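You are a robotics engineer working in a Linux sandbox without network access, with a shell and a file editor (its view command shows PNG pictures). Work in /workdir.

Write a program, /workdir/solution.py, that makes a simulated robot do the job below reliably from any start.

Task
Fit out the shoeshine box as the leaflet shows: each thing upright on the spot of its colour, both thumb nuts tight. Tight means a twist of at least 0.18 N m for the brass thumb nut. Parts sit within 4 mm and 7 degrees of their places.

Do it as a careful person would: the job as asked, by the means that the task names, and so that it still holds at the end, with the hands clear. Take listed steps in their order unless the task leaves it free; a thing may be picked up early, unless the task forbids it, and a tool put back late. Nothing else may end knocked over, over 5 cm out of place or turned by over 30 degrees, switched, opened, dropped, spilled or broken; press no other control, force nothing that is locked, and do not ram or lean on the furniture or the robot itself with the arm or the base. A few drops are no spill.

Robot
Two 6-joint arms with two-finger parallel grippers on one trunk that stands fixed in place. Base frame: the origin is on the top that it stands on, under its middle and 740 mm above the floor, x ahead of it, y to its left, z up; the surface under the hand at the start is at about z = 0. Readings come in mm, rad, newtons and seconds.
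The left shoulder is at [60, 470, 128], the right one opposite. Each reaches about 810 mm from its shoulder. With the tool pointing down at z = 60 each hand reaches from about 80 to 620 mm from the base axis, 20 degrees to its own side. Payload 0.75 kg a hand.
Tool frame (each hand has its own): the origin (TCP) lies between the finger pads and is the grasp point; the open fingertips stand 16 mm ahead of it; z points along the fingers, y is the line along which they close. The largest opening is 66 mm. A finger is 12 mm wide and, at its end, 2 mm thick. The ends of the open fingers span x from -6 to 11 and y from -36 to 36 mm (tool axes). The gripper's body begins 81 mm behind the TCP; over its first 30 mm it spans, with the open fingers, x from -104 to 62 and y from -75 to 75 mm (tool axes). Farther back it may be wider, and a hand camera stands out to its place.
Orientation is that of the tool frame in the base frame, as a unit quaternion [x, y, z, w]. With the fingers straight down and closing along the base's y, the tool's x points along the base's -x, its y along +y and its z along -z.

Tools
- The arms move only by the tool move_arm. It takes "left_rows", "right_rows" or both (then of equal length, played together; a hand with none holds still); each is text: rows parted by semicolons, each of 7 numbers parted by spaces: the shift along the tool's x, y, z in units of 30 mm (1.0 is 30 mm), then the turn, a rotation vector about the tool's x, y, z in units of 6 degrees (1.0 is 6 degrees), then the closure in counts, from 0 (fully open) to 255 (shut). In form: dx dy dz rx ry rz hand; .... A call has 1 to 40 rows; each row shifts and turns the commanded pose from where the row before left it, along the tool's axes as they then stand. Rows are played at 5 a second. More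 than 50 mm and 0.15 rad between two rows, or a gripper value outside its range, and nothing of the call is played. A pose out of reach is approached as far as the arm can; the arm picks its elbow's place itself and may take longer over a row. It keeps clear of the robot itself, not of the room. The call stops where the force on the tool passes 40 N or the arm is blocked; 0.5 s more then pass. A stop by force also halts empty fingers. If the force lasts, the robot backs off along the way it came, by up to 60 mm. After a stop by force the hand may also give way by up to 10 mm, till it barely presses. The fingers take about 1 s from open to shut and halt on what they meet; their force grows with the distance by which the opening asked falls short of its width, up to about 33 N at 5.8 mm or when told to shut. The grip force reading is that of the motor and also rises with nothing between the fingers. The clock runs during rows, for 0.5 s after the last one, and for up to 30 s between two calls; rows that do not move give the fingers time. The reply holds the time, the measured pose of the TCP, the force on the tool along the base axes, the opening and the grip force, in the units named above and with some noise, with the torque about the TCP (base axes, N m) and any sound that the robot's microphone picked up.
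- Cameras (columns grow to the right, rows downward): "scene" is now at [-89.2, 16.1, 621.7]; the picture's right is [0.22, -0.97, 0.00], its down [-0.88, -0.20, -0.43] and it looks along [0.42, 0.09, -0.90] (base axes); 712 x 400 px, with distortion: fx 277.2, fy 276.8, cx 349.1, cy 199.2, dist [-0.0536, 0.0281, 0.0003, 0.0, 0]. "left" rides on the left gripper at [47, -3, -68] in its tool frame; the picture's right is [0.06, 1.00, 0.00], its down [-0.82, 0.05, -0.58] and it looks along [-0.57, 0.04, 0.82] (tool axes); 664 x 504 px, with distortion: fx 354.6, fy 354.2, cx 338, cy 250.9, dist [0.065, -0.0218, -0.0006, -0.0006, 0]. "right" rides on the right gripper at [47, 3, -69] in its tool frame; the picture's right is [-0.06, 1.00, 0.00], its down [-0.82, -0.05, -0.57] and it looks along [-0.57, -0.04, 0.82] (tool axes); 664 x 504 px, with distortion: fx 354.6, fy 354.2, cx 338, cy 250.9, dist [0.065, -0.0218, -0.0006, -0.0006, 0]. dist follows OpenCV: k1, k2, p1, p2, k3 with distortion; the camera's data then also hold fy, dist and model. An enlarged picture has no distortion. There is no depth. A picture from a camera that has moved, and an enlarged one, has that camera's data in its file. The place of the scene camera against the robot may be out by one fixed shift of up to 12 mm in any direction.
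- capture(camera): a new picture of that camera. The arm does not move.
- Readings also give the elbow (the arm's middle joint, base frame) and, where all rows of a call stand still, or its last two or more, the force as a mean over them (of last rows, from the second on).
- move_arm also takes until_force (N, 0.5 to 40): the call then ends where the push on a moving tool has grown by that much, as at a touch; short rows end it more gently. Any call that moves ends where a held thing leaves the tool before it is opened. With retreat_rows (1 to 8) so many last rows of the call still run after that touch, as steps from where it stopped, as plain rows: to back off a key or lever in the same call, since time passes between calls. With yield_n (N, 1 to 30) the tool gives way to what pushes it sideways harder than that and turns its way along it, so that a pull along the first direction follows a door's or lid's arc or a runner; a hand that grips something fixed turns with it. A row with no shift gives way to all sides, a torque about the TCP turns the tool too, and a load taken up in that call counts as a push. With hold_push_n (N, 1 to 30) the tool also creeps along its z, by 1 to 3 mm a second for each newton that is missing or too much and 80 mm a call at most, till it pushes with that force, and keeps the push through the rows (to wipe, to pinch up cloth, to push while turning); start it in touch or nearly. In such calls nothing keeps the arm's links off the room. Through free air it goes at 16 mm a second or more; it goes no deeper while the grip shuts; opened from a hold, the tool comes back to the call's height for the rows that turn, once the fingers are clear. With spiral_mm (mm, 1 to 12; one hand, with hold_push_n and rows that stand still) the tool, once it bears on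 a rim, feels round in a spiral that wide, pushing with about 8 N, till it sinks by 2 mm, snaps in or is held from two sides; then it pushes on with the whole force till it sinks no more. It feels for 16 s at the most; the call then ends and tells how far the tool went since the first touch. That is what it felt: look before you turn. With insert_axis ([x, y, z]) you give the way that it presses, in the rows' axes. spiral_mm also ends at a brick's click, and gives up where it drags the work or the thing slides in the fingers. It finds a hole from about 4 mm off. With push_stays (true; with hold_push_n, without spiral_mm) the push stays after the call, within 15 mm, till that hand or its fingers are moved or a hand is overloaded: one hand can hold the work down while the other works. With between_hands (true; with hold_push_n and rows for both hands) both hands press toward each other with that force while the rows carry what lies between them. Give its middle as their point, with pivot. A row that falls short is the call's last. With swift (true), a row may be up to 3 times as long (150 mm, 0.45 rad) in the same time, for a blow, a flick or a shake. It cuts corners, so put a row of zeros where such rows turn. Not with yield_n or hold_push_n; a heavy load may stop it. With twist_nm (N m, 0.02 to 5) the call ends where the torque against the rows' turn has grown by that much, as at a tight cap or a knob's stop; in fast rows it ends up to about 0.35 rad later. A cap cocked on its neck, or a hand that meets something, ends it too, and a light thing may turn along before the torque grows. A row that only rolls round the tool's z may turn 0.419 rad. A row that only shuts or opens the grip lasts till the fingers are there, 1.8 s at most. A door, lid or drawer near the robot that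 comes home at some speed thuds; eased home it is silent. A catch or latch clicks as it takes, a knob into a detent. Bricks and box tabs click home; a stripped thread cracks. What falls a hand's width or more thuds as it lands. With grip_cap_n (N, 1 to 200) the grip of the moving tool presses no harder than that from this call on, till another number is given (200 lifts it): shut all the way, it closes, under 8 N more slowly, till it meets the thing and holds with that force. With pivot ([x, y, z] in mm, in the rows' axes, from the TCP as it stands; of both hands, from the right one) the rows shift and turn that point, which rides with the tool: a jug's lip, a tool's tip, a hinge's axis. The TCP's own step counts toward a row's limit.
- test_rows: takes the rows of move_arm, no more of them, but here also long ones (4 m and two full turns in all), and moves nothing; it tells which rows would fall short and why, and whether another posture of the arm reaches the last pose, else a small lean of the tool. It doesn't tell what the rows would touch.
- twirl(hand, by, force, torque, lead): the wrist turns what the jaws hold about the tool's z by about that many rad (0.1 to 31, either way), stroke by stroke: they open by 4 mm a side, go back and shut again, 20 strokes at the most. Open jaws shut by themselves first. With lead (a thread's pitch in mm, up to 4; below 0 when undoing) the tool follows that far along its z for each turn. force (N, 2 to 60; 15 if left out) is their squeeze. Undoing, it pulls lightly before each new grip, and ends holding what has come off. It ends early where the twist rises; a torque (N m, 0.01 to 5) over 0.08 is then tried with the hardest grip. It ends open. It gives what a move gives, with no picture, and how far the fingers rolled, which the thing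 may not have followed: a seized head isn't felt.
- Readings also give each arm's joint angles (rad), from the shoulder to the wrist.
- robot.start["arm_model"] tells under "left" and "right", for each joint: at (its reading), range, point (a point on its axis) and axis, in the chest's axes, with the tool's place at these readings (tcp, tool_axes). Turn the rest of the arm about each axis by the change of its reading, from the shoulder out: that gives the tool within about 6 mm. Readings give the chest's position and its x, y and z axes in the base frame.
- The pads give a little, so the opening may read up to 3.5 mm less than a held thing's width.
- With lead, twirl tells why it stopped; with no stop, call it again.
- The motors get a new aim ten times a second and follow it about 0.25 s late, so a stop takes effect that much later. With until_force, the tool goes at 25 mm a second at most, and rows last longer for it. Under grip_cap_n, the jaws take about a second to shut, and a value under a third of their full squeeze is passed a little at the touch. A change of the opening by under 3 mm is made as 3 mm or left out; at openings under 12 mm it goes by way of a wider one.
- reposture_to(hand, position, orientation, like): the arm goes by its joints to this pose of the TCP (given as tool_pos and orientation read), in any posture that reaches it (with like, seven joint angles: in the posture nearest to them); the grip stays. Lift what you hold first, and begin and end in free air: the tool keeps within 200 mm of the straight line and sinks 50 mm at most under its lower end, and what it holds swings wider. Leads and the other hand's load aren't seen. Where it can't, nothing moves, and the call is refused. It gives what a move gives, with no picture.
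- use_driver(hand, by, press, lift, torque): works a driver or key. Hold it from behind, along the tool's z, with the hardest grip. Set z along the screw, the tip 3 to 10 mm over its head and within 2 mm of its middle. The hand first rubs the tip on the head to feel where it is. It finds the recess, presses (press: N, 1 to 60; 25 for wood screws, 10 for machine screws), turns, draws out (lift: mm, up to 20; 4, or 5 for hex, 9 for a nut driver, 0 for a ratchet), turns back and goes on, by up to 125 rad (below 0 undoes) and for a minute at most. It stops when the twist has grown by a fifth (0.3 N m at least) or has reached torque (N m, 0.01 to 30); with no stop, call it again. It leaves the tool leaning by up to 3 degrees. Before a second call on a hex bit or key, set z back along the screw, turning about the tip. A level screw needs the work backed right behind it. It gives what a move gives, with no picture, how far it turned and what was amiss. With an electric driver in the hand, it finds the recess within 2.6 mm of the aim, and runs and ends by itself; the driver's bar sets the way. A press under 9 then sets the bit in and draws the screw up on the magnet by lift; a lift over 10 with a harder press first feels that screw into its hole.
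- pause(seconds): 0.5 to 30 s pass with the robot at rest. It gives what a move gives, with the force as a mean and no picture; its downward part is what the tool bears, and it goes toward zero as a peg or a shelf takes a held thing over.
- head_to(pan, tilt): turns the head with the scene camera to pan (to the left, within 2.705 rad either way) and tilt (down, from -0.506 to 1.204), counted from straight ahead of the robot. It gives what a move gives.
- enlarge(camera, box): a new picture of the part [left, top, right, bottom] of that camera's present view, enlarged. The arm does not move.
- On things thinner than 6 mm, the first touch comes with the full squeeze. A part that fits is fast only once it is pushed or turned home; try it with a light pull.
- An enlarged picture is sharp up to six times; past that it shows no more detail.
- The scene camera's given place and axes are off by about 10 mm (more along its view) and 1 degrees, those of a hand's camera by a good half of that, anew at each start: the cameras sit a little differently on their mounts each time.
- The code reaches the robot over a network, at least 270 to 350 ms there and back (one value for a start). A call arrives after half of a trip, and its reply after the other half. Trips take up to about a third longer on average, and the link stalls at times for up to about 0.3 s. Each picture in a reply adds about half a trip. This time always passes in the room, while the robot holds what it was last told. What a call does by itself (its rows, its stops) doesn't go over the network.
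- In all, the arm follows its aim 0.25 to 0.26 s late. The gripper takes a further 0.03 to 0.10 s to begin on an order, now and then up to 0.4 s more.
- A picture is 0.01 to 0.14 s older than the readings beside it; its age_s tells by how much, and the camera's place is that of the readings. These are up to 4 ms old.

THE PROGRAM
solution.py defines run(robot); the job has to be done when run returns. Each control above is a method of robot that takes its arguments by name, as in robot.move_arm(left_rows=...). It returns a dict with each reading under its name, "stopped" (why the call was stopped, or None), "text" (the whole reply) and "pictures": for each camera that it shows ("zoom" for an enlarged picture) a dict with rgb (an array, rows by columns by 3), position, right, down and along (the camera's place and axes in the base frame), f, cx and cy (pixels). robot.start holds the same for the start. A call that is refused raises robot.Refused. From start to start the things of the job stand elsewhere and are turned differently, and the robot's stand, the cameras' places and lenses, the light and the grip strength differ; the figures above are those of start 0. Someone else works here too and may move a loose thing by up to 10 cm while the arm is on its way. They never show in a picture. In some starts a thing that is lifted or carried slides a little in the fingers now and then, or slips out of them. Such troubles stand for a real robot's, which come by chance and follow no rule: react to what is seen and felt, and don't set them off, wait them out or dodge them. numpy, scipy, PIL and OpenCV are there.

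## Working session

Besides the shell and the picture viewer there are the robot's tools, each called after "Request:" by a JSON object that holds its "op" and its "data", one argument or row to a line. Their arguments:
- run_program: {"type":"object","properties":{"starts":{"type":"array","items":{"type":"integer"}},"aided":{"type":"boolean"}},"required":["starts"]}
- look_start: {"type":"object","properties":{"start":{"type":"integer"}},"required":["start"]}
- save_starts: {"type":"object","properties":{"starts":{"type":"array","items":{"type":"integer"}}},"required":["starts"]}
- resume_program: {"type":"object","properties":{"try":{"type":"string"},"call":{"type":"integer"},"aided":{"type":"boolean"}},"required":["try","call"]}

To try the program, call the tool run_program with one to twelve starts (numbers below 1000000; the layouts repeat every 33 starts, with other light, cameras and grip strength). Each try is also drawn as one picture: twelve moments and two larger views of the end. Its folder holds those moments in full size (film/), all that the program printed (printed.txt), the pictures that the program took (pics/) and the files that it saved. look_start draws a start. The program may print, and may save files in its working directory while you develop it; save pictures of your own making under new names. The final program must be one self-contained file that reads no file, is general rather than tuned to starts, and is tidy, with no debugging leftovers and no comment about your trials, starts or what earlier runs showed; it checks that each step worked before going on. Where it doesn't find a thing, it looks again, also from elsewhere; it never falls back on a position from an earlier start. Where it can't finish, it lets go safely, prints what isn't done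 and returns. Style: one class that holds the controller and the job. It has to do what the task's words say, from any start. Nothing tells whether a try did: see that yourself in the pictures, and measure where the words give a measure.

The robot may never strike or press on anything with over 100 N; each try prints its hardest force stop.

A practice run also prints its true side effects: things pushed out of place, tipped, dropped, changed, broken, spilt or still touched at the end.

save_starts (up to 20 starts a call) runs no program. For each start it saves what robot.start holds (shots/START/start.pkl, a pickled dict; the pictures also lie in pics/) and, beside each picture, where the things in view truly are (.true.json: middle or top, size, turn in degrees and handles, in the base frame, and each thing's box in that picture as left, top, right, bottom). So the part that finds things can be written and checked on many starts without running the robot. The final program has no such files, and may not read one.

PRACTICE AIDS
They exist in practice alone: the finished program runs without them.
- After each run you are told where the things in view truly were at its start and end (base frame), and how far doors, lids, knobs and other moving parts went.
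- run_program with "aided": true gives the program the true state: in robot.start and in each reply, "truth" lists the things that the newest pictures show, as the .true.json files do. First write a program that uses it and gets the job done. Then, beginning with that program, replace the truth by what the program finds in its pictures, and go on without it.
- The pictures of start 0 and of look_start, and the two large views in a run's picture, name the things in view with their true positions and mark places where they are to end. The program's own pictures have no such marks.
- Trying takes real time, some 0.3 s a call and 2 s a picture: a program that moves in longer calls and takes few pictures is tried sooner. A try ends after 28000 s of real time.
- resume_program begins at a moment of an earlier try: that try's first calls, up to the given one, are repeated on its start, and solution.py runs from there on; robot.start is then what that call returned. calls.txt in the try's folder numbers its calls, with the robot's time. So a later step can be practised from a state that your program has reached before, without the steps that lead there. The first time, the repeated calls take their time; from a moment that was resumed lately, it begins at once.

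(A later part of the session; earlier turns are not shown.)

```bash
cd /workdir; cat src/p4_control.py
```

```text
# ---------------------------------------------------------------------------- the job

ROW_UNITS = np.array([30, 30, 30] + [math.radians(6)] * 3)
ARM_DOUBT = np.array([0.03] * 6 + [0.008] * 4 + [3] * 3 + [0.01] * 3 + [5] * 3 + [0.012] * 3)
FIRM = (0.1, 0.1, 0.1, 0.001, 0.001, 0.001)
IN_SLOT = (1, 0.5, 0.1, 0.01, 0.002, 0.006)
NUDGED = (5, 5, 0, 0, 0, 0.03)
ROLLED = (5, 8, 0, 0, 0, 0.15)
GRIPPED = (1, 0.7, 1, 0.025, 0.04, 0.02)
CREEP = (0.3, 0.2, 0.3, 0.003, 0.02, 0.003)
SLID = ((2.5, 0.5, 2.5, 0.01, 0.08, 0.01), (7, 1, 7, 0.03, 0.2, 0.03))
TURNED = (12, 1, 12, 0.03, 0.5, 0.03)
UPSET = ((4, 4, 0, 0, 0, 0.02), (4, 4, 8, 0.08, 0.08, 0.02))
SLANT = 0.45  # The long divider comes in turned by this much, to pass the posts.
PITCH, STROKE, TIGHT, WRIST_FRICTION = 1.25, 5.4, 0.18, 0.08


def verdict(looks):
    """True if one look saw a thing, False if one missed it, None if it was hidden from all."""
    return True if True in looks else False if False in looks else None


class Trouble(Exception):
    """A step did not go as planned."""


class ShoeshineJob:
    """Controls both arms and works through the leaflet."""

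    def __init__(self, robot):
        self.robot = robot
        start = robot.start
        sizes = dict(jitter=6, scene=6, left=22, right=22)
        names = list(KINDS) + [hand + " fingers" for hand in HANDS]
        sizes.update(dict.fromkeys(names, 6))
        ends = np.cumsum(list(sizes.values()))
        self.slot = {name: np.arange(end - sizes[name], end) for name, end in zip(sizes, ends)}
        self.state, self.doubt = np.zeros(ends[-1]), np.zeros((ends[-1], ends[-1]))
        self.kinds, self.things, self.arms, self.done = dict(KINDS), {}, {}, []
        self.missing, self.handled, self.failures = set(PLAINEST_FIRST), set(), Counter()
        self.edges, self.overview = np.array([640, 560]), None
        self.forget("scene", (10, 10, 14, 0.015, 0.015, 0.015))
        for name in PLAINEST_FIRST:
            self.note(name, None, np.eye(4), FIRM)
        for name, seat in IN_HOLDER.items():
            self.note(name, "holder", seat, IN_SLOT)
        for hand in HANDS:
            tool = self.read_pose(start, hand)
            self.arms[hand] = SimpleNamespace(
                shoulder=np.add(start["arm_model"][hand]["point"][1], start["chest position"]),
                mount=inverse(tool) @ camera_pose(start["pictures"][hand]),
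                aim=tool, goal=tool, bias=np.zeros(6), closure=0, in_step=True,
                joints=None, opening=None, held=None, origin=None)
            self.forget(hand, ARM_DOUBT)
            self.note(hand + " fingers", hand, np.eye(4), FIRM)
        self.read(start)

    # ------------------------------------------------------------------------ what is where

    def forget(self, name, spread):
        slot = self.slot[name]
        self.state[slot] = self.doubt[slot] = self.doubt[:, slot] = 0
        self.doubt[slot, slot] = np.square(spread)

    def loosen(self, name, spread):
        """Allows for an unseen shift and turn; for a held thing, along and about the pads."""
        slot = self.slot[name]
        moves = np.eye(len(slot)) * spread
        if name in KINDS and self.things[name].parent in HANDS:
            pads = inverse(self.things[name].pose) @ PADS
            moves = np.array([untwist(pads @ twist(1e-3 * move) @ inverse(pads)) * 1e3
                              for move in moves])
        self.doubt[np.ix_(slot, slot)] += moves.T @ moves

    def note(self, name, parent, pose, spread):
        """Notes a thing's pose in a hand, in the box or, with no parent, on the table."""
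        self.things[name] = SimpleNamespace(parent=parent, pose=pose)
        self.forget(name, spread)

    def hand_over(self, name, parent):
        """Notes that a thing now rides with another parent, from where it is."""
        self.note(name, parent, inverse(self.where(parent)) @ self.where(name), FIRM)

    def where(self, name, state=None):
        """The true pose of a thing or a tool."""
        state = self.state if state is None else state
        if name is None:
            return np.eye(4)
        if name in HANDS:
            return self.frames(name, self.arms[name].joints, state)[2]
        thing = self.things[name]
        return self.where(thing.parent, state) @ thing.pose @ twist(state[self.slot[name]])

    def solids(self, name):
        if name in KINDS:
            return self.kinds[name].solids
        return finger_solids(round(self.arms[self.things[name].parent].opening, 1))

    def riders(self, name):
        """The things that stand in the holder or the box, with their poses there."""
        return {other: thing.pose @ twist(self.state[self.slot[other]])
                for other, thing in self.things.items()
                if thing.parent == name and other not in self.missing}

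    def frames(self, hand, joints, state=None):
        """The true frames of an arm's links when its joints read so."""
        errors = (self.state if state is None else state)[self.slot[hand]]
        base = shift(*self.arms[hand].shoulder) @ twist(errors[10:16])
        return [base @ link for link in links((0, 0, 0), joints + joint_errors(errors, joints))]

    def solve(self, hand, tool):
        """The joint readings at which the tool truly has this pose; None if out of reach."""
        errors = self.state[self.slot[hand]]
        base = shift(*self.arms[hand].shoulder) @ twist(errors[10:16])
        true = joints_for(np.zeros(3), inverse(base) @ tool)
        joints = true - joint_errors(errors, true - errors[:6])
        return joints if (joints > LOWEST).all() and (joints < HIGHEST).all() else None

    def bodies(self, without=(), state=None):
        """All known things and the robot, as (pose, solids)."""
        gone = self.missing | set(without) & set(HANDS)
        bodies = [(self.where(name, state), self.solids(name)) for name, thing in self.things.items()
                  if name not in without and not gone & {name, thing.parent}]
        for hand, arm in self.arms.items():
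            bodies.append((shift(*arm.shoulder[:2]), ARM_BASE))
            if hand not in without:
                bodies += zip(self.frames(hand, arm.joints, state), (LINK, LINK, HAND_BODY))
        return bodies + [(np.eye(4), POLE)]

    # ------------------------------------------------------------------------ looking

    def snap(self, camera, around=None):
        """A new view; with around, one that is enlarged on these points."""
        if around is None:
            reply = self.robot.capture(camera=camera)
        else:
            wide = self.overview
            pixels = project(wide, apply(inverse(self.eye(wide)), around))
            size = np.array(wide.rgb.shape[1::-1])
            half = np.clip((np.ptp(pixels, axis=0) / size).max() * 0.55, 0.09, 0.49) * size
            middle = np.clip((pixels.min(0) + pixels.max(0)) / 2, half, size - half - 1)
            box = np.r_[middle - half, middle + half].round().astype(int).tolist()
            reply = self.robot.enlarge(camera=camera, box=box)
        view = make_view(camera, next(iter(reply["pictures"].values())))
        self.forget("jitter", (0.1, 0.1, 0.1, 0.0004, 0.0004, 0.0004))
        if camera in HANDS:
            arm = self.arms[camera]
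            arm.joints = joints_for(arm.shoulder, view.pose @ inverse(arm.mount))
            self.loosen(camera, 0.004 * ARM_DOUBT)
        return view

    def eye(self, view, state=None):
        """The true pose of the camera that took the latest view."""
        state = self.state if state is None else state
        errors = state[self.slot[view.camera]][-6:] + state[self.slot["jitter"]]
        if view.camera in HANDS:
            return self.where(view.camera, state) @ self.arms[view.camera].mount @ twist(errors)
        return view.pose @ twist(errors)

    def seen(self, view, name):
        """A thing's pose before a camera, and how that changes with each number of the state."""
        pose = inverse(self.eye(view)) @ self.where(name)
        chain = {"jitter", view.camera, name, self.things[name].parent} - {None}
        slope = np.zeros((6, len(self.state)))
        for index in np.concatenate([self.slot[link] for link in chain]):
            state = self.state.copy()
            state[index] += 1e-5
            slope[:, index] = untwist(inverse(self.eye(view, state) @ pose)
                                      @ self.where(name, state)) / 1e-5
        return pose, slope

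    def fit(self, view, name):
        """Fits a thing's edges in a view, without taking the result in."""
        def others(move):
            state = self.state + gain @ move
            back = inverse(self.eye(view, state))
            return [(back @ pose, solids) for pose, solids in self.bodies([name, *riders], state)]

        riders = self.riders(name) if name == "holder" else {}
        solids = self.solids(name) + [moved(body, pose) for rider, pose in riders.items()
                                      for body in self.solids(rider)]
        pose, slope = self.seen(view, name)
        prior = slope @ self.doubt @ slope.T
        gain = self.doubt @ slope.T @ np.linalg.inv(prior)
        fit = track(view, pose, solids, prior, others)
        if fit:
            fit.change, fit.gained = gain @ fit.move, gain @ (prior - fit.covariance) @ gain.T
            fit.merit = fit.share - 0.1 * max(0, fit.surprise - 3.5)
        return fit

    def measure(self, view, name, *spreads):
        """Takes in what a view tells of a thing: True if seen, False if missed, None if hidden.

        spreads tell how far it may have shifted unnoticed; that is believed if it fits better.
        """
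        before, best = self.doubt, None
        for spread in (0, *spreads):
            self.doubt = before.copy()
            self.loosen(name, spread)
            fit = self.fit(view, name)
            if fit and (best is None or outdoes(fit, best)):
                best, best.doubt = fit, self.doubt
            if best is None or best.merit > 0.9:
                break
        self.doubt = before
        if best is None or best.merit < 0.6:
            return False if best and best.count >= FEW_EDGES else None
        self.state += best.change
        self.doubt = (best.doubt - (best.gained + best.gained.T) / 2
                      + np.diag((0.02 * best.change) ** 2))
        return True

    def outline(self, *names):
        return np.vstack([apply(self.where(name), body.corners)
                          for name in names for body in self.solids(name)])

    def zoom(self, *names):
        return self.snap("scene", self.outline(*names))

    # ------------------------------------------------------------------------ finding

    def backdrop(self, view):
        """A view's tints, and for each pixel the depth of what is known to be there."""
        back = inverse(self.eye(view))
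        bodies = [(back @ pose, solids) for pose, solids in self.bodies()]
        size = view.rgb.shape[1::-1]
        coarse = np.indices(np.add(size, 2) // 3).T * 3 + 1
        depth = cast(view, bodies, coarse.reshape(-1, 2))[0].reshape(coarse.shape[:2])
        depth = depth.astype(np.float32).repeat(3, 0).repeat(3, 1)[:size[1], :size[0]] * view.valid
        table = list(product(range(0, 700, 12), range(-540, 580, 12), [0]))
        table = project(view, apply(back, table))
        return tints(view, table[sample(depth, table[None])[0] > 9e5]), depth

    def find_edges(self, view):
        """Sees where the table ends against the bluer wall, ahead and on the left."""
        tint, depth = self.backdrop(view)
        for axis, out, along in ((0, range(580, 860, 4), range(-540, 540, 10)),
                                 (1, range(500, 800, 4), range(150, 640, 5))):
            points = [[(a, b, 0) if axis == 0 else (b, a, 0) for b in along] for a in out]
            pixels = project(view, apply(inverse(self.eye(view)), points))
            blue = np.clip(sample(tint, pixels) @ (-1, 1, 0), 0, 0.1)
            free = sample(depth, pixels) > 9e5
            steps = ((blue[6:] - blue[:-6]) * free[6:] * free[:-6]).sum(1)
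            if steps.max() > 0.5:
                self.edges[axis] = out[steps.argmax() + 3]

    def candidates(self, view, name):
        """The free places on the table at which a view shows the colours of a missing thing."""
        tint, depth = self.backdrop(view)
        back = inverse(self.eye(view))
        taken = height_maps(self.bodies(HANDS), self.edges + 60)[0][::2, ::2] > 3
        grid = MAP_CORNER + 2 * MAP_CELL * np.indices(taken.shape[::-1]).T
        taken |= ((grid < (TABLE_NEAR, self.edges[1] - TABLE_WIDTH)) | (grid > self.edges + 60)).any(2)

        @lru_cache(maxsize=None)
        def shows(colour, z):
            seen = apply(back, np.dstack([grid, np.full(taken.shape, z)]))
            pixels = project(view, seen)
            behind = sample(depth, pixels)
            trust = (behind > seen[..., 2] - 5) * (seen[..., 2] > 20) * np.where(behind > 9e5, 1, 0.5)
            return 0.25 + trust * (likeness(sample(tint, pixels), colour) - 0.25)

        riders = self.riders(name)
        marks = [(colour, apply(pose, inside), apply(pose, np.reshape(outside, (-1, 3))))
                 for member, pose in {name: np.eye(4), **riders}.items()
                 for colour, inside, outside in self.kinds[member].marks]
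        return best_places(marks, 1 if riders else len(self.kinds[name].turns), shows, taken)

    def suppose(self, view, name, pose):
        """Notes a thing near a pose: known across the camera's ray, and so only as well as that."""
        rough = not self.kinds[name].round
        heading = 0.001 if not rough else 0.2 if self.kinds[name].righted else 0.04
        self.missing.discard(name)
        self.note(name, None, pose, (300, 300, 0.1, 0.002, 0.002, heading))
        seen, slope = self.seen(view, name)
        across = np.c_[np.eye(2), -seen[:2, 3] / seen[2, 3]] @ seen[:3, :3] @ slope[:3]
        link = across @ self.doubt
        self.doubt = self.doubt - link.T @ np.linalg.solve(
            link @ across.T + (3.5 + 1.5 * rough) ** 2 * np.eye(2), link)

    def find_in_seats(self, view, name):
        """Searches the seats and slots in which a thing may have come to stand."""
        for spread, (parent, seat) in product(UPSET, self.berths(name)):
            self.note(name, parent, seat, np.maximum(spread, FIRM))
            close = self.zoom(name) if view.camera == "scene" else view
            fit = self.fit(close, name)
            if fit and fit.merit > 0.72 and fit.count >= FEW_EDGES:
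                self.missing.discard(name)
                return self.measure(close, name)
        return False

    def guesses(self, view, name, sort):
        """Where a view may show a missing thing that lies so: by its colours, then by its edges."""
        self.kinds[name] = sort
        state, doubt, guesses = self.state, self.doubt, []
        places = self.candidates(view, name)
        for score, pose in places:
            if guesses and score < places[0][0] - 0.15:
                break
            self.state, self.doubt = state.copy(), doubt.copy()
            self.suppose(view, name, pose)
            close = self.zoom(name) if view.camera == "scene" else view
            fit = self.fit(close, name)
            if fit and fit.merit > max(0.6, 1.25 - score):
                guesses.append(SimpleNamespace(merit=fit.merit + score, sort=sort, pose=pose, view=close))
        self.state, self.doubt, self.kinds[name] = state, doubt, KINDS[name]
        self.missing.add(name)
        return guesses

    def find(self, view, name):
        """Searches a view for a missing thing; once the work has begun, it may have fallen over."""
        self.kinds[name] = KINDS[name]
        if name in self.handled and self.find_in_seats(view, name):
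            return
        guesses = self.guesses(view, name, KINDS[name])
        if name in self.handled or self.handled and not guesses:
            guesses += [guess for sort in KINDS[name].falls for guess in self.guesses(view, name, sort)]
        if guesses:
            best = max(guesses, key=lambda guess: guess.merit)
            self.kinds[name] = best.sort
            self.suppose(view, name, best.pose)
            self.measure(best.view, name)

    def look_for_missing(self, view):
        for _ in range(2):
            count = len(self.missing)
            for name in sorted(self.missing, key=[*PLAINEST_FIRST, *IN_HOLDER].index):
                self.find(view, name)
            if len(self.missing) == count:
                break

    def take_stock(self):
        """Checks from the head that all on the table still stands there, and finds what doesn't."""
        view = self.overview = self.snap("scene")
        for name in PLAINEST_FIRST:
            if name not in self.missing and self.things[name].parent is None:
                fit = self.fit(view, name)
                if fit and fit.merit < 0.6 and self.measure(self.zoom(name), name, NUDGED) is False:
                    self.missing.add(name)
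        self.look_for_missing(view)

    def review(self):
        """Checks from the head which things in the box sit in their seats, while they can be got at."""
        view = self.zoom("box")
        self.measure(view, "box", NUDGED)
        for name in self.riders("box"):
            if name not in self.done:
                if KINDS[name] is not NUT and self.measure(view, name, *UPSET) and self.is_seated(name):
                    self.done.append(name)
            elif "bar" not in self.done:
                fit = self.fit(view, name)
                if fit and fit.merit < 0.6 and self.measure(view, name, *UPSET) and not self.is_seated(name):
                    self.done.remove(name)

    # ------------------------------------------------------------------------ moving

    @staticmethod
    def read_pose(reply, hand):
        pose = shift(*reply[hand + "_tool_pos"])
        pose[:3, :3] = Rotation.from_quat(reply[hand + "_orientation"]).as_matrix()
        return pose

    def read(self, reply):
        self.reply = reply
        for hand, arm in self.arms.items():
            arm.joints = joints_for(arm.shoulder, self.read_pose(reply, hand))
            arm.opening = reply[hand + "_opening"]

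    def resync(self, hand):
        """After a stop, or a row that fell short, the robot aims at about where the tool is."""
        arm = self.arms[hand]
        arm.aim = arm.goal = self.read_pose(self.reply, hand)
        arm.bias, arm.in_step = np.zeros(6), False

    def fall_in(self, hand):
        """Tells the robot its aim outright, since rows only add to whatever aim it has."""
        arm = self.arms[hand]
        with suppress(self.robot.Refused):
            self.read(self.robot.reposture_to(
                hand=hand, position=arm.aim[:3, 3].tolist(), like=self.reply[hand + "_joint angles"],
                orientation=Rotation.from_matrix(arm.aim[:3, :3]).as_quat().tolist()))
            arm.in_step = not self.reply["stopped"]

    def send(self, hand, aims, **options):
        """Plays these aims as rows; False if the robot stopped on the way."""
        arm, rows = self.arms[hand], []
        for aim in aims:
            way = untwist(inverse(arm.aim) @ aim)
            rolls = np.abs(way / ROW_UNITS)[:5].max() < 2e-4
            count = int(max(np.linalg.norm(way[:3]) / 45,
                            np.linalg.norm(way[3:]) / (0.41 if rolls else 0.14))) + 1
            for left in range(count, 0, -1):
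                row = (untwist(inverse(arm.aim) @ aim) / left / ROW_UNITS).round(4)
                row[:5] *= not rolls
                arm.aim = arm.aim @ twist(row * ROW_UNITS)
                rows.append(" ".join(f"{value:.4f}" for value in row) + f" {arm.closure}")
        for first in range(0, len(rows), 40):
            self.read(self.robot.move_arm(**{hand + "_rows": ";".join(rows[first:first + 40])},
                                          **options))
            if self.reply["stopped"] or "out of reach" in self.reply["text"]:
                self.resync(hand)
                return False
        return True

    def play(self, hand, path):
        """Moves through these joint readings, aiming beside them by the arm's present bias."""
        arm = self.arms[hand]
        goals = [links(arm.shoulder, joints)[2] for joints in path + path[-1:]]
        arm.goal = goals[-1]
        return self.send(hand, [shift(*goal[:3, 3]) @ twist(arm.bias) @ shift(*-goal[:3, 3]) @ goal
                                for goal in goals])

    def go(self, hand, path):
        if not self.play(hand, path):
            raise Trouble(f"the {hand} hand fell short: {self.reply['stopped'] or 'out of reach'}")

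    def correct(self, hand, gain=1.0, height=True):
        """Adds to the bias what sag and friction have kept the tool short of its last goal."""
        arm = self.arms[hand]
        now = links(arm.shoulder, arm.joints)[2]
        miss = np.r_[arm.goal[:3, 3] - now[:3, 3], 0.8 * untwist(arm.goal @ inverse(now))[3:]]
        miss[2] *= 0.8 * height
        limit = np.array([7, 7, 22, 0.035, 0.035, 0.035])
        arm.bias = np.clip(arm.bias + gain * miss, -limit, limit)

    def reach(self, hand, tool):
        joints = self.solve(hand, tool)
        if joints is None:
            raise Trouble(f"the {hand} arm cannot reach")
        return joints

    def line(self, hand, start, end, pace):
        """The joint readings along a straight line between two tool poses."""
        way = untwist(inverse(start) @ end)
        count = int(max(np.linalg.norm(way[:3]), 250 * np.linalg.norm(way[3:])) / pace) + 1
        return [self.reach(hand, slerp(start, end, (k + 1) / count)) for k in range(count)]

    def glide(self, hand, tool, pace=10.0):
        self.go(hand, self.line(hand, self.where(hand), tool, pace))

    def error(self, hand, tool):
        """How far the fingertips, or the thing they hold, are beside and above their place."""
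        held = self.arms[hand].held
        now = self.where(hand)
        points = (apply(inverse(now) @ self.where(held), self.kinds[held].skin) if held
                  else apply(FINGERTIP, [(0, -25, 0), (0, 25, 0)]))
        miss = apply(now, points) - apply(tool, points)
        return np.hypot(miss[:, 0], miss[:, 1]).max(), miss[:, 2].mean()

    def push(self, hand):
        """The force with which the tool bears on what is under it."""
        return self.reply[hand + "_contact_force"][2]

    def lead(self, hand, tool):
        """How far above a pose the last goal lay."""
        arm = self.arms[hand]
        return self.error(hand, tool)[1] + arm.goal[2, 3] - links(arm.shoulder, arm.joints)[2][2, 3]

    def circling(self, hand, tool, height, sway=1.0, pace=0.3):
        """A path down onto a pose in small circles, which undo friction in joints and contacts."""
        waist, count = turn(z=self.arms[hand].joints[0]), max(12, int(height / pace))
        path = []
        for k in range(1, count + 1):
            size, left = sway * min(1, k / 3, (count - k) / 7), count - k
            aside = apply(waist, (1.6 * size * math.sin(1.3 * left),
                                  2.6 * size * math.sin(0.95 * left), height * left / count))
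            path.append(self.reach(hand, shift(*tool[:3, 3] + aside)
                                   @ turn(z=0.012 * size * math.sin(0.7 * left))
                                   @ shift(*-tool[:3, 3]) @ tool))
        return path

    def shuffle(self, hand, tool, sway=1.0, pace=0.3):
        """Circles down onto a pose in short spells, until the tool is there or bears on something."""
        bearing, asked = max(self.push(hand), 1) + 3, self.lead(hand, tool)
        while self.error(hand, tool)[1] > 2 and self.push(hand) < bearing and asked > -12:
            step = min(self.error(hand, tool)[1], 7)
            asked -= step
            self.go(hand, self.circling(hand, shift(z=asked) @ tool, step, sway, pace))
            self.correct(hand, 0.6, height=False)

    def align(self, hand, tool, beside, above=2.5):
        """Comes down onto a pose, better aimed each time, until the tool rests there."""
        for attempt in range(6):
            self.correct(hand, 1 if attempt < 2 else 0.6)
            way = self.line(hand, self.where(hand), shift(z=8) @ tool, 10)
            self.go(hand, way + self.circling(hand, tool, 8, pace=0.65))
            miss = self.error(hand, tool)
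            if max(miss[0] / beside, abs(miss[1]) / above) < 1 + attempt / 5:
                break
        self.correct(hand, 0.5)

    def lower(self, hand, tool, steer=0.5, slack=0.8):
        """Goes straight down to a pose in short moves; False if something holds the tool up."""
        height, stalled = self.error(hand, tool)[1], 0
        asked = min(height, self.lead(hand, tool))
        while height > slack:
            force = self.push(hand)
            if force > 20 or stalled > (3 if height < 1.8 else 8 if force > 9 else 16):
                return height < 1.8
            self.correct(hand, steer, height=False)
            step = max(1.5, min(0.6 * height, 5 if stalled else 12)) + (height - asked > 1.5)
            start, asked = shift(z=asked) @ tool, asked - step
            if not self.play(hand, self.line(hand, start, shift(z=asked) @ tool, 4)):
                return False
            sunk, height = height - self.error(hand, tool)[1], self.error(hand, tool)[1]
            stalled = stalled + step - sunk if sunk < 0.3 * step else 0
        return True

    def spin(self, hand, angle, pace=0.4, **options):
        """Turns the last joint alone by this angle; False if the turn was stopped."""
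        arm, count = self.arms[hand], math.ceil(abs(angle) / pace)
        arm.goal = arm.goal @ turn(z=angle)
        return self.send(hand, [arm.aim @ turn(z=angle * (k + 1) / count) for k in range(count)],
                         **options)

    def set_opening(self, hand, opening, wait=True):
        arm = self.arms[hand]
        arm.closure = int(np.interp(opening, *CLOSURES))
        if wait:
            self.send(hand, [arm.aim] * 2)
```

```bash
cd /workdir; cat src/p5_plan.py; cat src/dbg.py; cat src/t3.py src/p9_run.py
```

```text
    # ------------------------------------------------------------------------ planning

    def ground(self, hand, *without):
        return height_maps(self.bodies((hand, *without)), self.edges)

    def room(self, hand, joints, ground, opening, load=None, floor=1):
        """The margin that arm, hand and load keep from everything at these joints."""
        upper, fore, tool = self.frames(hand, joints)
        shoulder = self.arms[hand].shoulder
        if math.dist(tool[:2, 3], shoulder[:2]) < 280:
            x, y, z = apply(links(shoulder * (0, 0, 1), joints)[2], hand_skin(round(opening))).T
            if (np.hypot(x, y) < np.interp(z, *KEEP_OUT)).any():
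                return 0
        points = [apply(upper, UPPER_ARM_BACK), apply(fore, FOREARM_UNDERSIDE),
                  apply(tool, hand_skin(round(opening)))]
        if load is not None:
            points.append(apply(tool, load))
        return clearance(ground, np.vstack(points), floor)

    def raised(self, hand, joints, height):
        """A path that lifts the tool straight up and, at the end of its reach, from the shoulder."""
        tool, path = self.frames(hand, joints)[2], [joints]
        count = math.ceil(height / 20)
        for k in range(1, count + 1):
            step = self.solve(hand, shift(z=height * k / count) @ tool)
            if step is None or np.abs(step - path[-1]).max() > 0.2:
                step = path[-1] - (0, height / count / 520, 0, 0, 0, 0)
            path.append(step)
        return path

    @staticmethod
    def sweep(start, end):
        count = int(np.linalg.norm((end - start) * LEVERS) / 32) + 1
        return [start + (end - start) * (k + 1) / count for k in range(count)]

    def route(self, hand, goal, opening, margin):
        """A clear path of joint readings: up, across, if need be drawn in or out, and down."""
        arm = self.arms[hand]
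        ground, load = self.ground(hand), None
        if arm.held:
            load = apply(inverse(self.where(hand)) @ self.where(arm.held), self.kinds[arm.held].skin)

        def clear(path, least):
            return all(self.room(hand, joints, ground, opening, load, 2 * least - 8) >= least
                       for joints in path)

        def climbs(joints):
            least = min(self.room(hand, joints, ground, opening, load), 4)
            paths = [self.raised(hand, joints, height) for height in (0, 30, 60, 100, 140, 190, 250)]
            return [path for path in paths if clear(path[-1:], margin) and clear(path[1:], least)]

        pairs = sorted(product(climbs(arm.joints), climbs(goal)),
                       key=lambda pair: len(pair[0]) + len(pair[1]))
        for drawn, (up, down) in product((0, 0.3, -0.3, 0.6), pairs):
            inward = np.array([0, -drawn, drawn, 0, 0, 0])
            corners = [up[-1]] + [up[-1] + inward, down[-1] + inward] * (drawn != 0) + [down[-1]]
            across = [joints for start, end in zip(corners, corners[1:])
                      for joints in self.sweep(start, np.clip(end, LOWEST, HIGHEST))]
            if clear(across[len(across) // 2:][:1], margin) and clear(across, margin):
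                return up[1:] + up[-1:] + across + down[::-1]
        return None

    def way_to(self, hand, tool, margins=(40, 26, 14, 8)):
        """The path to a pose that keeps the widest of these margins; None if there is none."""
        arm, goal = self.arms[hand], self.solve(hand, tool)
        opening = max(arm.opening, np.interp(-arm.closure, np.negative(CLOSURES[1]), CLOSURES[0]))
        paths = (self.route(hand, goal, opening, margin) for margin in margins if goal is not None)
        return next(filter(None, paths), None)

    def follow(self, hand, path):
        """Takes the hand along a path; if it is held up there, back the way it came."""
        arm = self.arms[hand]
        if path is None:
            raise Trouble(f"the {hand} hand has no clear way")
        if not arm.in_step:
            self.fall_in(hand)
        arm.bias = np.zeros(6)
        if not self.play(hand, path):
            reached = np.linalg.norm((path - arm.joints) * LEVERS, axis=1).argmin()
            reason = self.reply["stopped"] or "out of reach"
            self.play(hand, path[reached::-1])
            raise Trouble(f"the {hand} arm stopped on its way: {reason}")

    def travel(self, hand, tool, margins=(40, 26, 14, 8)):
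        self.follow(hand, self.way_to(hand, tool, margins))

    def facing(self, hand, place, yaw=0.0, lean=0.0):
        """The tool's turn, fingers down, leaning toward a heading counted from the shoulder's."""
        x, y = np.subtract(place[:2], self.arms[hand].shoulder[:2])
        return turn(z=math.atan2(y, x) + yaw) @ turn(y=np.pi - lean)

    def viewpoint(self, hand, place, facing, distance, ground, margin=14):
        """The nearest clear tool pose, so turned, that has this place in the hand's picture."""
        sight = self.arms[hand].mount @ turn(x=0.15)
        for back in range(distance, distance + 160, 20):
            tool = shift(*place) @ facing @ shift(*-apply(sight, (0, 0, back)))
            joints = self.solve(hand, tool)
            if joints is not None and self.room(hand, joints, ground, 66) >= margin:
                return tool
        return None

    def park(self, hand):
        side = np.sign(self.arms[hand].shoulder[1])
        place = self.arms[hand].shoulder + (250, -20 * side, 160)
        tool = shift(*place) @ self.facing(hand, place)
        if np.linalg.norm(self.where(hand)[:3, 3] - place) > 40:
            self.travel(hand, tool)

    def strain(self, hand, tool, ground, opening, rise):
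        """How awkward a tool pose is that has to be reached from rise above it."""
        low = self.solve(hand, tool) if apply(tool, HAND_CORNERS)[:, 2].min() > 9 else None
        high = None if low is None else self.solve(hand, shift(z=rise) @ tool)
        room = 0 if high is None else self.room(hand, low, ground, opening)
        if not room or not self.room(hand, high, ground, opening):
            return np.inf
        cramped = max(0, (175 - math.dist(tool[:2, 3], self.arms[hand].shoulder[:2])) / 3,
                      115 - math.hypot(*tool[:2, 3]))
        play = min(np.min([low, high] - LOWEST), np.min(HIGHEST - [low, high]))
        return (9 / room ** 2 + (cramped / 8) ** 2 + 0.015 / play ** 2
                + 10 * max(0, 0.9 - min(low[2], high[2])) ** 2
                + 1.5 * (np.pi - tilt_of(tool)) ** 2 + 0.03 * low[5] ** 2 + 0.3 * low[3] ** 2)

    def strains(self, hand, sort, pose, grasp, ground, seating):
        """The strain with which a grasp serves a thing at a pose, for each turn that is alike."""
        opening = sort.width + (7 if seating else 12)
        rise = sort.gates[0] + 20 if seating else max(sort.top - sort.tip + 24, 36)
        return [self.strain(hand, pose @ spin @ grasp, ground, opening, rise) for spin in sort.turns]

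    def vacant(self, name, parent, seats):
        """Those of these seats in the box or the holder that no thing of this sort has taken."""
        taken = [pose[:3, 3] for other, pose in self.riders(parent).items()
                 if other != name and (parent == "holder" or KINDS[other] is KINDS[name])]
        return [(parent, seat) for seat in seats
                if all(np.linalg.norm(seat[:3, 3] - place) > 15 for place in taken)]

    def berths(self, name):
        """The free seats in the box and, for a divider, the free slots in the holder."""
        slots = self.vacant(name, "holder", IN_HOLDER.values()) if name in IN_HOLDER else []
        return [place for place in slots + self.vacant(name, "box", KINDS[name].seats)
                if place[0] not in self.missing]

    def home(self, name):
        """The thing's seat. Of two, the right one is filled first, by way of the left if need be."""
        seats = self.vacant(name, "box", KINDS[name].seats)
        if self.on_stud(name):
            return min(seats, key=lambda place: np.linalg.norm(place[1] - self.in_box(name)))
        first = max if KINDS[name] is NUT else min
        return first(seats, key=lambda place: (self.where("box") @ place[1])[1, 3])

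    def on_stud(self, name):
        return KINDS[name] is NUT and self.things[name].parent == "box"

    def slack(self, hand, nut):
        """How much farther than to a nut at this pose an arm reaches with its fingers upright."""
        wrist = apply(nut, (0, 0, STUD_TOP - BAR_TOP + 30 + WRIST))
        return UPPER_ARM + FOREARM - math.dist(wrist, self.arms[hand].shoulder)

    def stud_slack(self, box):
        return min(max(self.slack(hand, box @ seat) for hand in HANDS) for seat in NUT.seats)

    def handier_place(self):
        """The free place close by at which the box would have its studs best within reach."""
        box = self.where("box")
        maps = height_maps(self.bodies(("box", *self.riders("box"), *HANDS)), self.edges)

        def room(pose):
            return min(clearance(maps, apply(slerp(box, pose, share), KINDS["box"].skin), -1)
                       for share in (0.5, 1))

        least, shifts = min(room(box), 8), range(-32, 33, 8)
        poses = [shift(x, y) @ box @ turn(z=yaw / 10) for x, y, yaw in product(shifts, shifts, range(-3, 4))
                 if math.hypot(x, y) < 35]
        return next(pose for pose in sorted(poses, key=self.stud_slack, reverse=True) if room(pose) >= least)

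    def stops(self, name, sort):
        """Where a thing may be set down in between: in a slot or on the table."""
        return self.berths(name) if name in IN_HOLDER else self.free_spots(name, sort)

    def free_spots(self, name, sort):
        """Places on the table that have room for a thing and that both arms reach."""
        maps, spots = height_maps(self.bodies((name, *HANDS)), self.edges), []
        for x, y, yaw in product(range(110, 480, 20), range(-300, 320, 20),
                                 np.arange(0, 2 * np.pi / len(sort.turns), 0.8)):
            pose = shift(x, y) @ turn(z=yaw)
            room = clearance(maps, apply(pose, sort.skin), -1)
            if room >= 14:
                spots.append((math.hypot(x - 60, 470 + abs(y)) - 6 * room, (x, y), pose))
        chosen = []
        for _, place, _ in sorted(spots, key=lambda spot: spot[0]):
            if all(math.dist(place, other) > 50 for other in chosen):
                chosen.append(place)
        return [(None, pose) for _, place, pose in spots if place in chosen[:6]]

    def plan(self, name):
        """Chooses hand and grasp for a thing, and whether it goes to its goal or to a stop first.

        The goal of an upright thing is its seat; that of a fallen one is a stop, at which it is
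        set down a quarter turn nearer to upright.
        """
        sort = self.kinds[name]
        then = sort.righted or sort
        into = sort.rest @ inverse(then.rest)
        goals = self.stops(name, then) if sort.righted else [self.home(name)]
        ground = height_maps(self.bodies((name, *HANDS)), self.edges)
        ways = list(product(HANDS, range(len(sort.grasps))))
        leans = np.array([np.pi - tilt_of(sort.grasps[k]) for _, k in ways])
        levers = np.array([sort.grasps[k][0, 3] * (not sort.round) for _, k in ways])
        extra = (levers / 90) ** 2 + [1.5 * self.failures[name, hand, k] for hand, k in ways]

        def survey(pose, seating, lying=sort, frame=np.eye(4)):
            return np.array([self.strains(hand, lying, pose, frame @ sort.grasps[k], ground, seating)
                             for hand, k in ways])

        takes = survey(self.where(name), False)
        puts = np.min([survey(self.where(parent) @ seat, parent == "box", then, inverse(into)).min(1)
                       for parent, seat in goals], axis=0, initial=np.inf)
        puts = puts + extra + (levers / 80) ** 6
        if sort is NUT:
            stud = self.where("box") @ goals[0][1]
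            puts += 30 * leans + [100 * (self.slack(hand, stud) < 8) for hand, _ in ways]
        costs, stops = takes.min(1) + puts, []
        detours = np.full(len(ways), np.inf)
        if costs.min() > 2.5 and not self.on_stud(name):
            for parent, seat in self.stops(name, sort):
                there = survey(self.where(parent) @ seat, parent == "box").min(1)
                stops.append((parent, seat, (there + puts).min()))
                detours = np.minimum(detours, takes.min(1) + there + extra + stops[-1][2] + 1)
        direct = costs.min() <= detours.min()
        costs = costs if direct else detours
        (hand, k), spin = ways[costs.argmin()], sort.turns[takes[costs.argmin()].argmin()]
        return SimpleNamespace(
            name=name, hand=hand, way=k, grasp=spin @ sort.grasps[k], cost=costs.min(),
            places=[(*goal, 0) for goal in goals] if direct else stops,
            seats=direct and not sort.righted, rights=direct and sort.righted, into=spin @ into)


import pickle, time, os
np.set_printoptions(precision=2, suppress=True, linewidth=200)
TRUE = {'shoeshine box': ['box'], 'long divider': ['long divider'], 'short divider': ['short divider 1', 'short divider 2'],
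        'blue cleaner bottle': ['blue bottle'], 'white whitener bottle': ['white bottle'], 'yellow dauber brush': ['brush'],
        'black cream jar': ['black jar'], 'red cream jar': ['red jar'], 'green cream jar': ['green jar'], 'bridge bar': ['bar'],
        'green footrest': ['footrest'], 'brass thumb nut': ['nut 1', 'nut 2'], 'leaflet': ['leaflet'], 'wooden divider holder': ['holder']}
def true_poses(truth):
    out = {}; left = {k: list(v) for k, v in TRUE.items()}
    for t in truth:
        if left.get(t['name']):
            n = left[t['name']].pop(0); M = shift(t['centre'][0], t['centre'][1], t['foot_top_z'][0]) @ turn(z=math.radians(t['yaw']))
            out[n] = M @ shift(y=-96.5) @ turn(z=-np.pi / 2) if n == 'leaflet' else M
    return out
def six(M):
    d = untwist(M); return '[%.1f %.1f %.1f | %.1f %.1f %.1f]' % (*d[:3], *np.degrees(d[3:]))
class Rec:
    def __init__(s, robot): s._r = robot; s.n = 0; s.start = robot.start; s.Refused = getattr(robot, 'Refused', Exception); s.pics = []; s.truth = None; s.t = 0
    def __getattr__(s, k):
        f = getattr(s._r, k)
        def call(**a):
            r = f(**a); s.n += 1; s.t = r.get('time', s.t)
            if r.get('truth'): s.truth = r['truth']
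            if k == 'pause': LOG('      pause', r['left_moment'][2], r['right_moment'][2])
            if r.get('stopped') or 'out of reach' in r.get('text', '') or 'sound' in r.get('text', '').lower() or r.get('sounds'):
                LOG(s.n, k, 'STOP' if r.get('stopped') else '', r.get('stopped'), ' / '.join(l for l in r['text'].split('\n') if not l.startswith(('left_', 'right_', 'chest', 'head', 'time', 'left j', 'right j')))[:400])
            return r
        return call
def lying(j, n): return [k is j.kinds[n] for k in [KINDS[n]] + KINDS[n].falls].index(True)
def unpack(job):
    job = dict(job); how = job.pop('lying', {}); job['kinds'] = {n: ([KINDS[n]] + KINDS[n].falls)[how.get(n, 0)] for n in KINDS}; return job
def LOG(*a):
    with open('log.txt', 'a') as f: print(*a, file=f)
class Debug(ShoeshineJob):
    def __init__(s, robot):
        s.shown = None; s.count = 0; super().__init__(Rec(robot)); s.robot.truth = robot.start.get('truth')
    def flush(s):
        if s.shown is not None: cv2.imwrite('v%03d_%s.jpg' % (s.shown[2], s.shown[0].camera), s.shown[1]); s.shown = None
    def snap(s, camera, around=None):
        s.flush(); v = super().snap(camera, around); v.number = s.robot.n
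        if s.keep and not os.path.exists('/workdir/tmp/nokeep'): pickle.dump(dict(view={**vars(v), 'image': None, 'slopes': {}}, job={**{k: x for k, x in vars(s).items() if k not in ('robot', 'shown', 'overview', 'reply', 'trace', 'fits', 'kinds')}, 'lying': {n: lying(s, n) for n in KINDS}}, truth=s.robot.truth), open('s%03d.pkl' % v.number, 'wb'))
        s.shown = (v, cv2.resize(v.rgb[:, :, ::-1], None, fx=1.5, fy=1.5, interpolation=cv2.INTER_CUBIC), v.number); return v
    keep = True; fits = []
    def fit(s, view, name):
        t = time.time(); f = super().fit(view, name)
        if f:
            s.fits.append('%.2f n%d s%.1f %s' % (f.share, len(f.edges.found), f.surprise, six(twist(f.move)) if f.surprise > 1.5 or s.fits else ''))
            if s.shown is not None and s.shown[0] is view and len(s.fits) == 1:
                px = project(view, apply(inverse(s.eye(view)) @ s.where(name) @ twist(f.move), f.edges.points))
                for p, ok in zip(px, f.edges.found): cv2.circle(s.shown[1], tuple(np.round(((p + .5) * 1.5 - .5) * 16).astype(int).tolist()), 18, (0, 255, 0) if ok else (0, 0, 255), -1, cv2.LINE_AA, 4)
        return f
    def align(s, hand, tool, *a, **k):
        s.trace = []; ok = super().align(hand, tool, *a, **k); LOG('  %d align %s' % (s.robot.n, ' '.join('%.1f/%.1f(%.0f)' % e for e in s.trace))); return ok
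    trace = []; verbose = False
    def error(s, hand, tool):
        e = super().error(hand, tool); t = (*e, s.reply[hand + '_contact_force'][2])
        if s.verbose and (not s.trace or s.trace[-1] != t):
            W = turn(z=s.arms[hand].joints[0]); now = s.where(hand); d = now @ inverse(tool)
            LOG('      err rad/tan/z %s rot %s' % (W[:3, :3].T @ (now - tool)[:3, 3], np.degrees(W[:3, :3].T @ untwist(d)[3:])))
        if not s.trace or s.trace[-1] != t: s.trace.append(t)
        return e
    def from_truth(s, names=None):
        for n, M in true_poses(s.robot.truth).items():
            if n not in s.things: s.note(n, None, M, (3, 3, .1, .002, .002, .001 if KINDS[n].round else .03))
        for n in KINDS:
            if 'divider' in n and n in s.things and 'holder' in s.things and s.things[n].parent is None:
                y = 35 * round((inverse(s.where('holder')) @ s.where(n))[1, 3] / 35); s.note(n, 'holder', shift(0, y, 12), (1, .5, .1, .01, .002, .006))
    def off(s, name):
        if name not in KINDS or name == 'leaflet' or not s.robot.truth: return ''
        c = apply(s.where(name) @ s.kinds[name].rest, (0, 0, KINDS[name].top / 2)); key = [k for k, v in TRUE.items() if name in v][0]
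        ts = [t for t in s.robot.truth if t['name'] == key]
        if not ts: return ''
        t = min(ts, key=lambda t: np.linalg.norm(c - t['centre'])); d = c - t['centre']
        return 'OFF %.1f %.1f %.1f' % tuple(d) + ('' if KINDS[name].round else ' yaw %.1f' % ((np.degrees(yaw_of(s.where(name))) - t.get('yaw', 0) + 90) % 180 - 90))
    def measure(s, view, name, *a):
        s.fits = []; ok = super().measure(view, name, *a)
        LOG('   %d %s sees %s: %s  %s  %s' % (s.robot.n, view.camera, name, ok, ' // '.join(s.fits), s.off(name))); return ok
    def carry(s, p):
        LOG('== %d t%d PLAN %s %s cost %.1f direct %s grasp %s' % (s.robot.n, s.robot.t, p.name, p.hand, p.cost, 'RIGHTS' if p.rights else p.seats, six(p.grasp)))
        try: ok = super().carry(p)
        except Trouble as t: LOG('TROUBLE', s.robot.n, t); raise
        LOG('DONE' if ok else 'STOPOVER' if not p.seats else 'MISPLACED', p.name, six(inverse(s.where('box') @ p.places[0][1]) @ s.where(p.name)) if p.seats else six(s.where(p.name))); return ok
    def recover(s):
        LOG('RECOVER', s.robot.n)
        try: super().recover()
        except Trouble as t: LOG('TROUBLE in recover', s.robot.n, t); raise
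    def present(s, hand): LOG('PRESENT', s.robot.n); super().present(hand)
    def review(s):
        before = set(s.done); super().review()
        if before - set(s.done): LOG('REVOKED', before - set(s.done))
        if set(s.done) - before: LOG('ACCEPTED', set(s.done) - before)
    def set_aside(s, hand): LOG('SET ASIDE', s.robot.n); super().set_aside(hand)
    def candidates(s, view, name):
        c = super().candidates(view, name); s.fits = []; LOG('   %d %s seeks %s/%d:' % (s.robot.n, view.camera, name, lying(s, name)), ' '.join('%.2f@%d,%d' % (a, *P[:2, 3]) for a, P in c)); return c
    def find(s, view, name):
        super().find(view, name)
        if name in s.missing: LOG('   NOT FOUND', name, ' // '.join(s.fits))
        elif lying(s, name): LOG('   FALLEN', name, lying(s, name), six(s.where(name)))
    def guesses(s, view, name, sort):
        g = super().guesses(view, name, sort)
        if s.handled: LOG('      guesses', ' '.join('%.2f' % x.merit for x in g), ' | ', ' // '.join(f[:16] for f in s.fits))
        return g
    def find_edges(s, view): super().find_edges(view); LOG('walls', s.edges)
    def spin(s, hand, angle, pace=0.4, **k):
        r = super().spin(hand, angle, pace, **k)
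        if abs(angle) < 0.1: LOG('  twist %.2f lag %.3f opening %.1f' % (s.reply[hand + '_moment'][2], joints_for(s.arms[hand].shoulder, s.arms[hand].aim)[5] - s.arms[hand].joints[5], s.arms[hand].opening), 'q6 %.2f' % s.arms[hand].joints[5])
        return r
    def shuffle(s, hand, tool, *a):
        super().shuffle(hand, tool, *a); LOG('  %d shuffle %.1f/%.1f f %s' % (s.robot.n, *s.error(hand, tool), s.reply[hand + '_contact_force']))
    def slide_box(s, place):
        LOG('SLIDE BOX', s.robot.n, six(s.where('box')), '->', six(place), 'slack %.0f -> %.0f' % (s.stud_slack(s.where('box')), s.stud_slack(place)))
        try: super().slide_box(place)
        except Trouble as t: LOG('TROUBLE', s.robot.n, t); raise
        LOG('SLID BOX', s.robot.n, six(s.where('box')), 'slack %.0f' % s.stud_slack(s.where('box')))
    def verdict(s):
        s.snap('scene'); s.flush()
        if not s.robot.truth: return
        T = true_poses(s.robot.truth); out = []
        for n in STEPS:
            if n not in T: out.append(n + ' unseen'); continue
            M = inverse(T['box']) @ T[n]; k = KINDS[n]
            d, a = min((np.linalg.norm((M - seat)[:3, 3]), min(abs(np.degrees(yaw_of(inverse(seat @ t) @ M))) for t in k.turns)) for seat in k.seats)
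            out.append('%s %.1f' % (n.replace('divider', 'div').replace(' bottle', '').replace(' jar', ''), d) + ('(%.1f %.1f %.1f)' % tuple((M - k.seats[0])[:3, 3]) if k.round and k is not NUT else '' if k.round else '/%.0f' % a) + ('!!' if d > 3.9 or not k.round and a > 6 else ''))
        LOG('VERDICT t%d' % s.robot.t, ', '.join(out))
    def lower(s, hand, tool, *a, **k):
        s.trace = []; ok = super().lower(hand, tool, *a, **k); LOG('  %d lower %s %s f %s' % (s.robot.n, ok, ' '.join('%.1f/%.1f(%.0f)' % e for e in s.trace), s.reply[hand + '_contact_force'])); return ok
    def set_opening(s, hand, opening, wait=True, **k):
        super().set_opening(hand, opening, wait, **k)
        if wait: LOG('  %d opening %.1f -> %.1f force %.1f' % (s.robot.n, opening, s.arms[hand].opening, s.reply[hand + '_grip_force']))
    def check_hold(s, hand):
        v = super().check_hold(hand); n = s.arms[hand].held; LOG('  in hand', six(inverse(s.where(n)) @ s.where(hand) @ FINGERTIP @ turn(y=np.pi)), 'opening', s.arms[hand].opening); return v
    @classmethod
    def resume(cls, robot, run, n, overview=4):
        j = cls.__new__(cls); j.shown = None; d = pickle.load(open('/workdir/runs/%s/s%03d.pkl' % (run, n), 'rb'))
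        vars(j).update(unpack(d['job'])); j.robot = Rec(robot); j.robot.n = n; j.robot.truth = d['truth']
        j.overview = SimpleNamespace(**pickle.load(open('/workdir/runs/%s/s%03d.pkl' % (run, overview), 'rb'))['view'])
        j.overview.image = cv2.GaussianBlur(j.overview.rgb.astype(np.float32) / 20, (0, 0), 0.7); j.read(j.robot.pause(seconds=0.5)); return j
def run(robot):
    j = Debug(robot); j.run(); j.verdict()


def run(robot):
    ShoeshineJob(robot).run()
```

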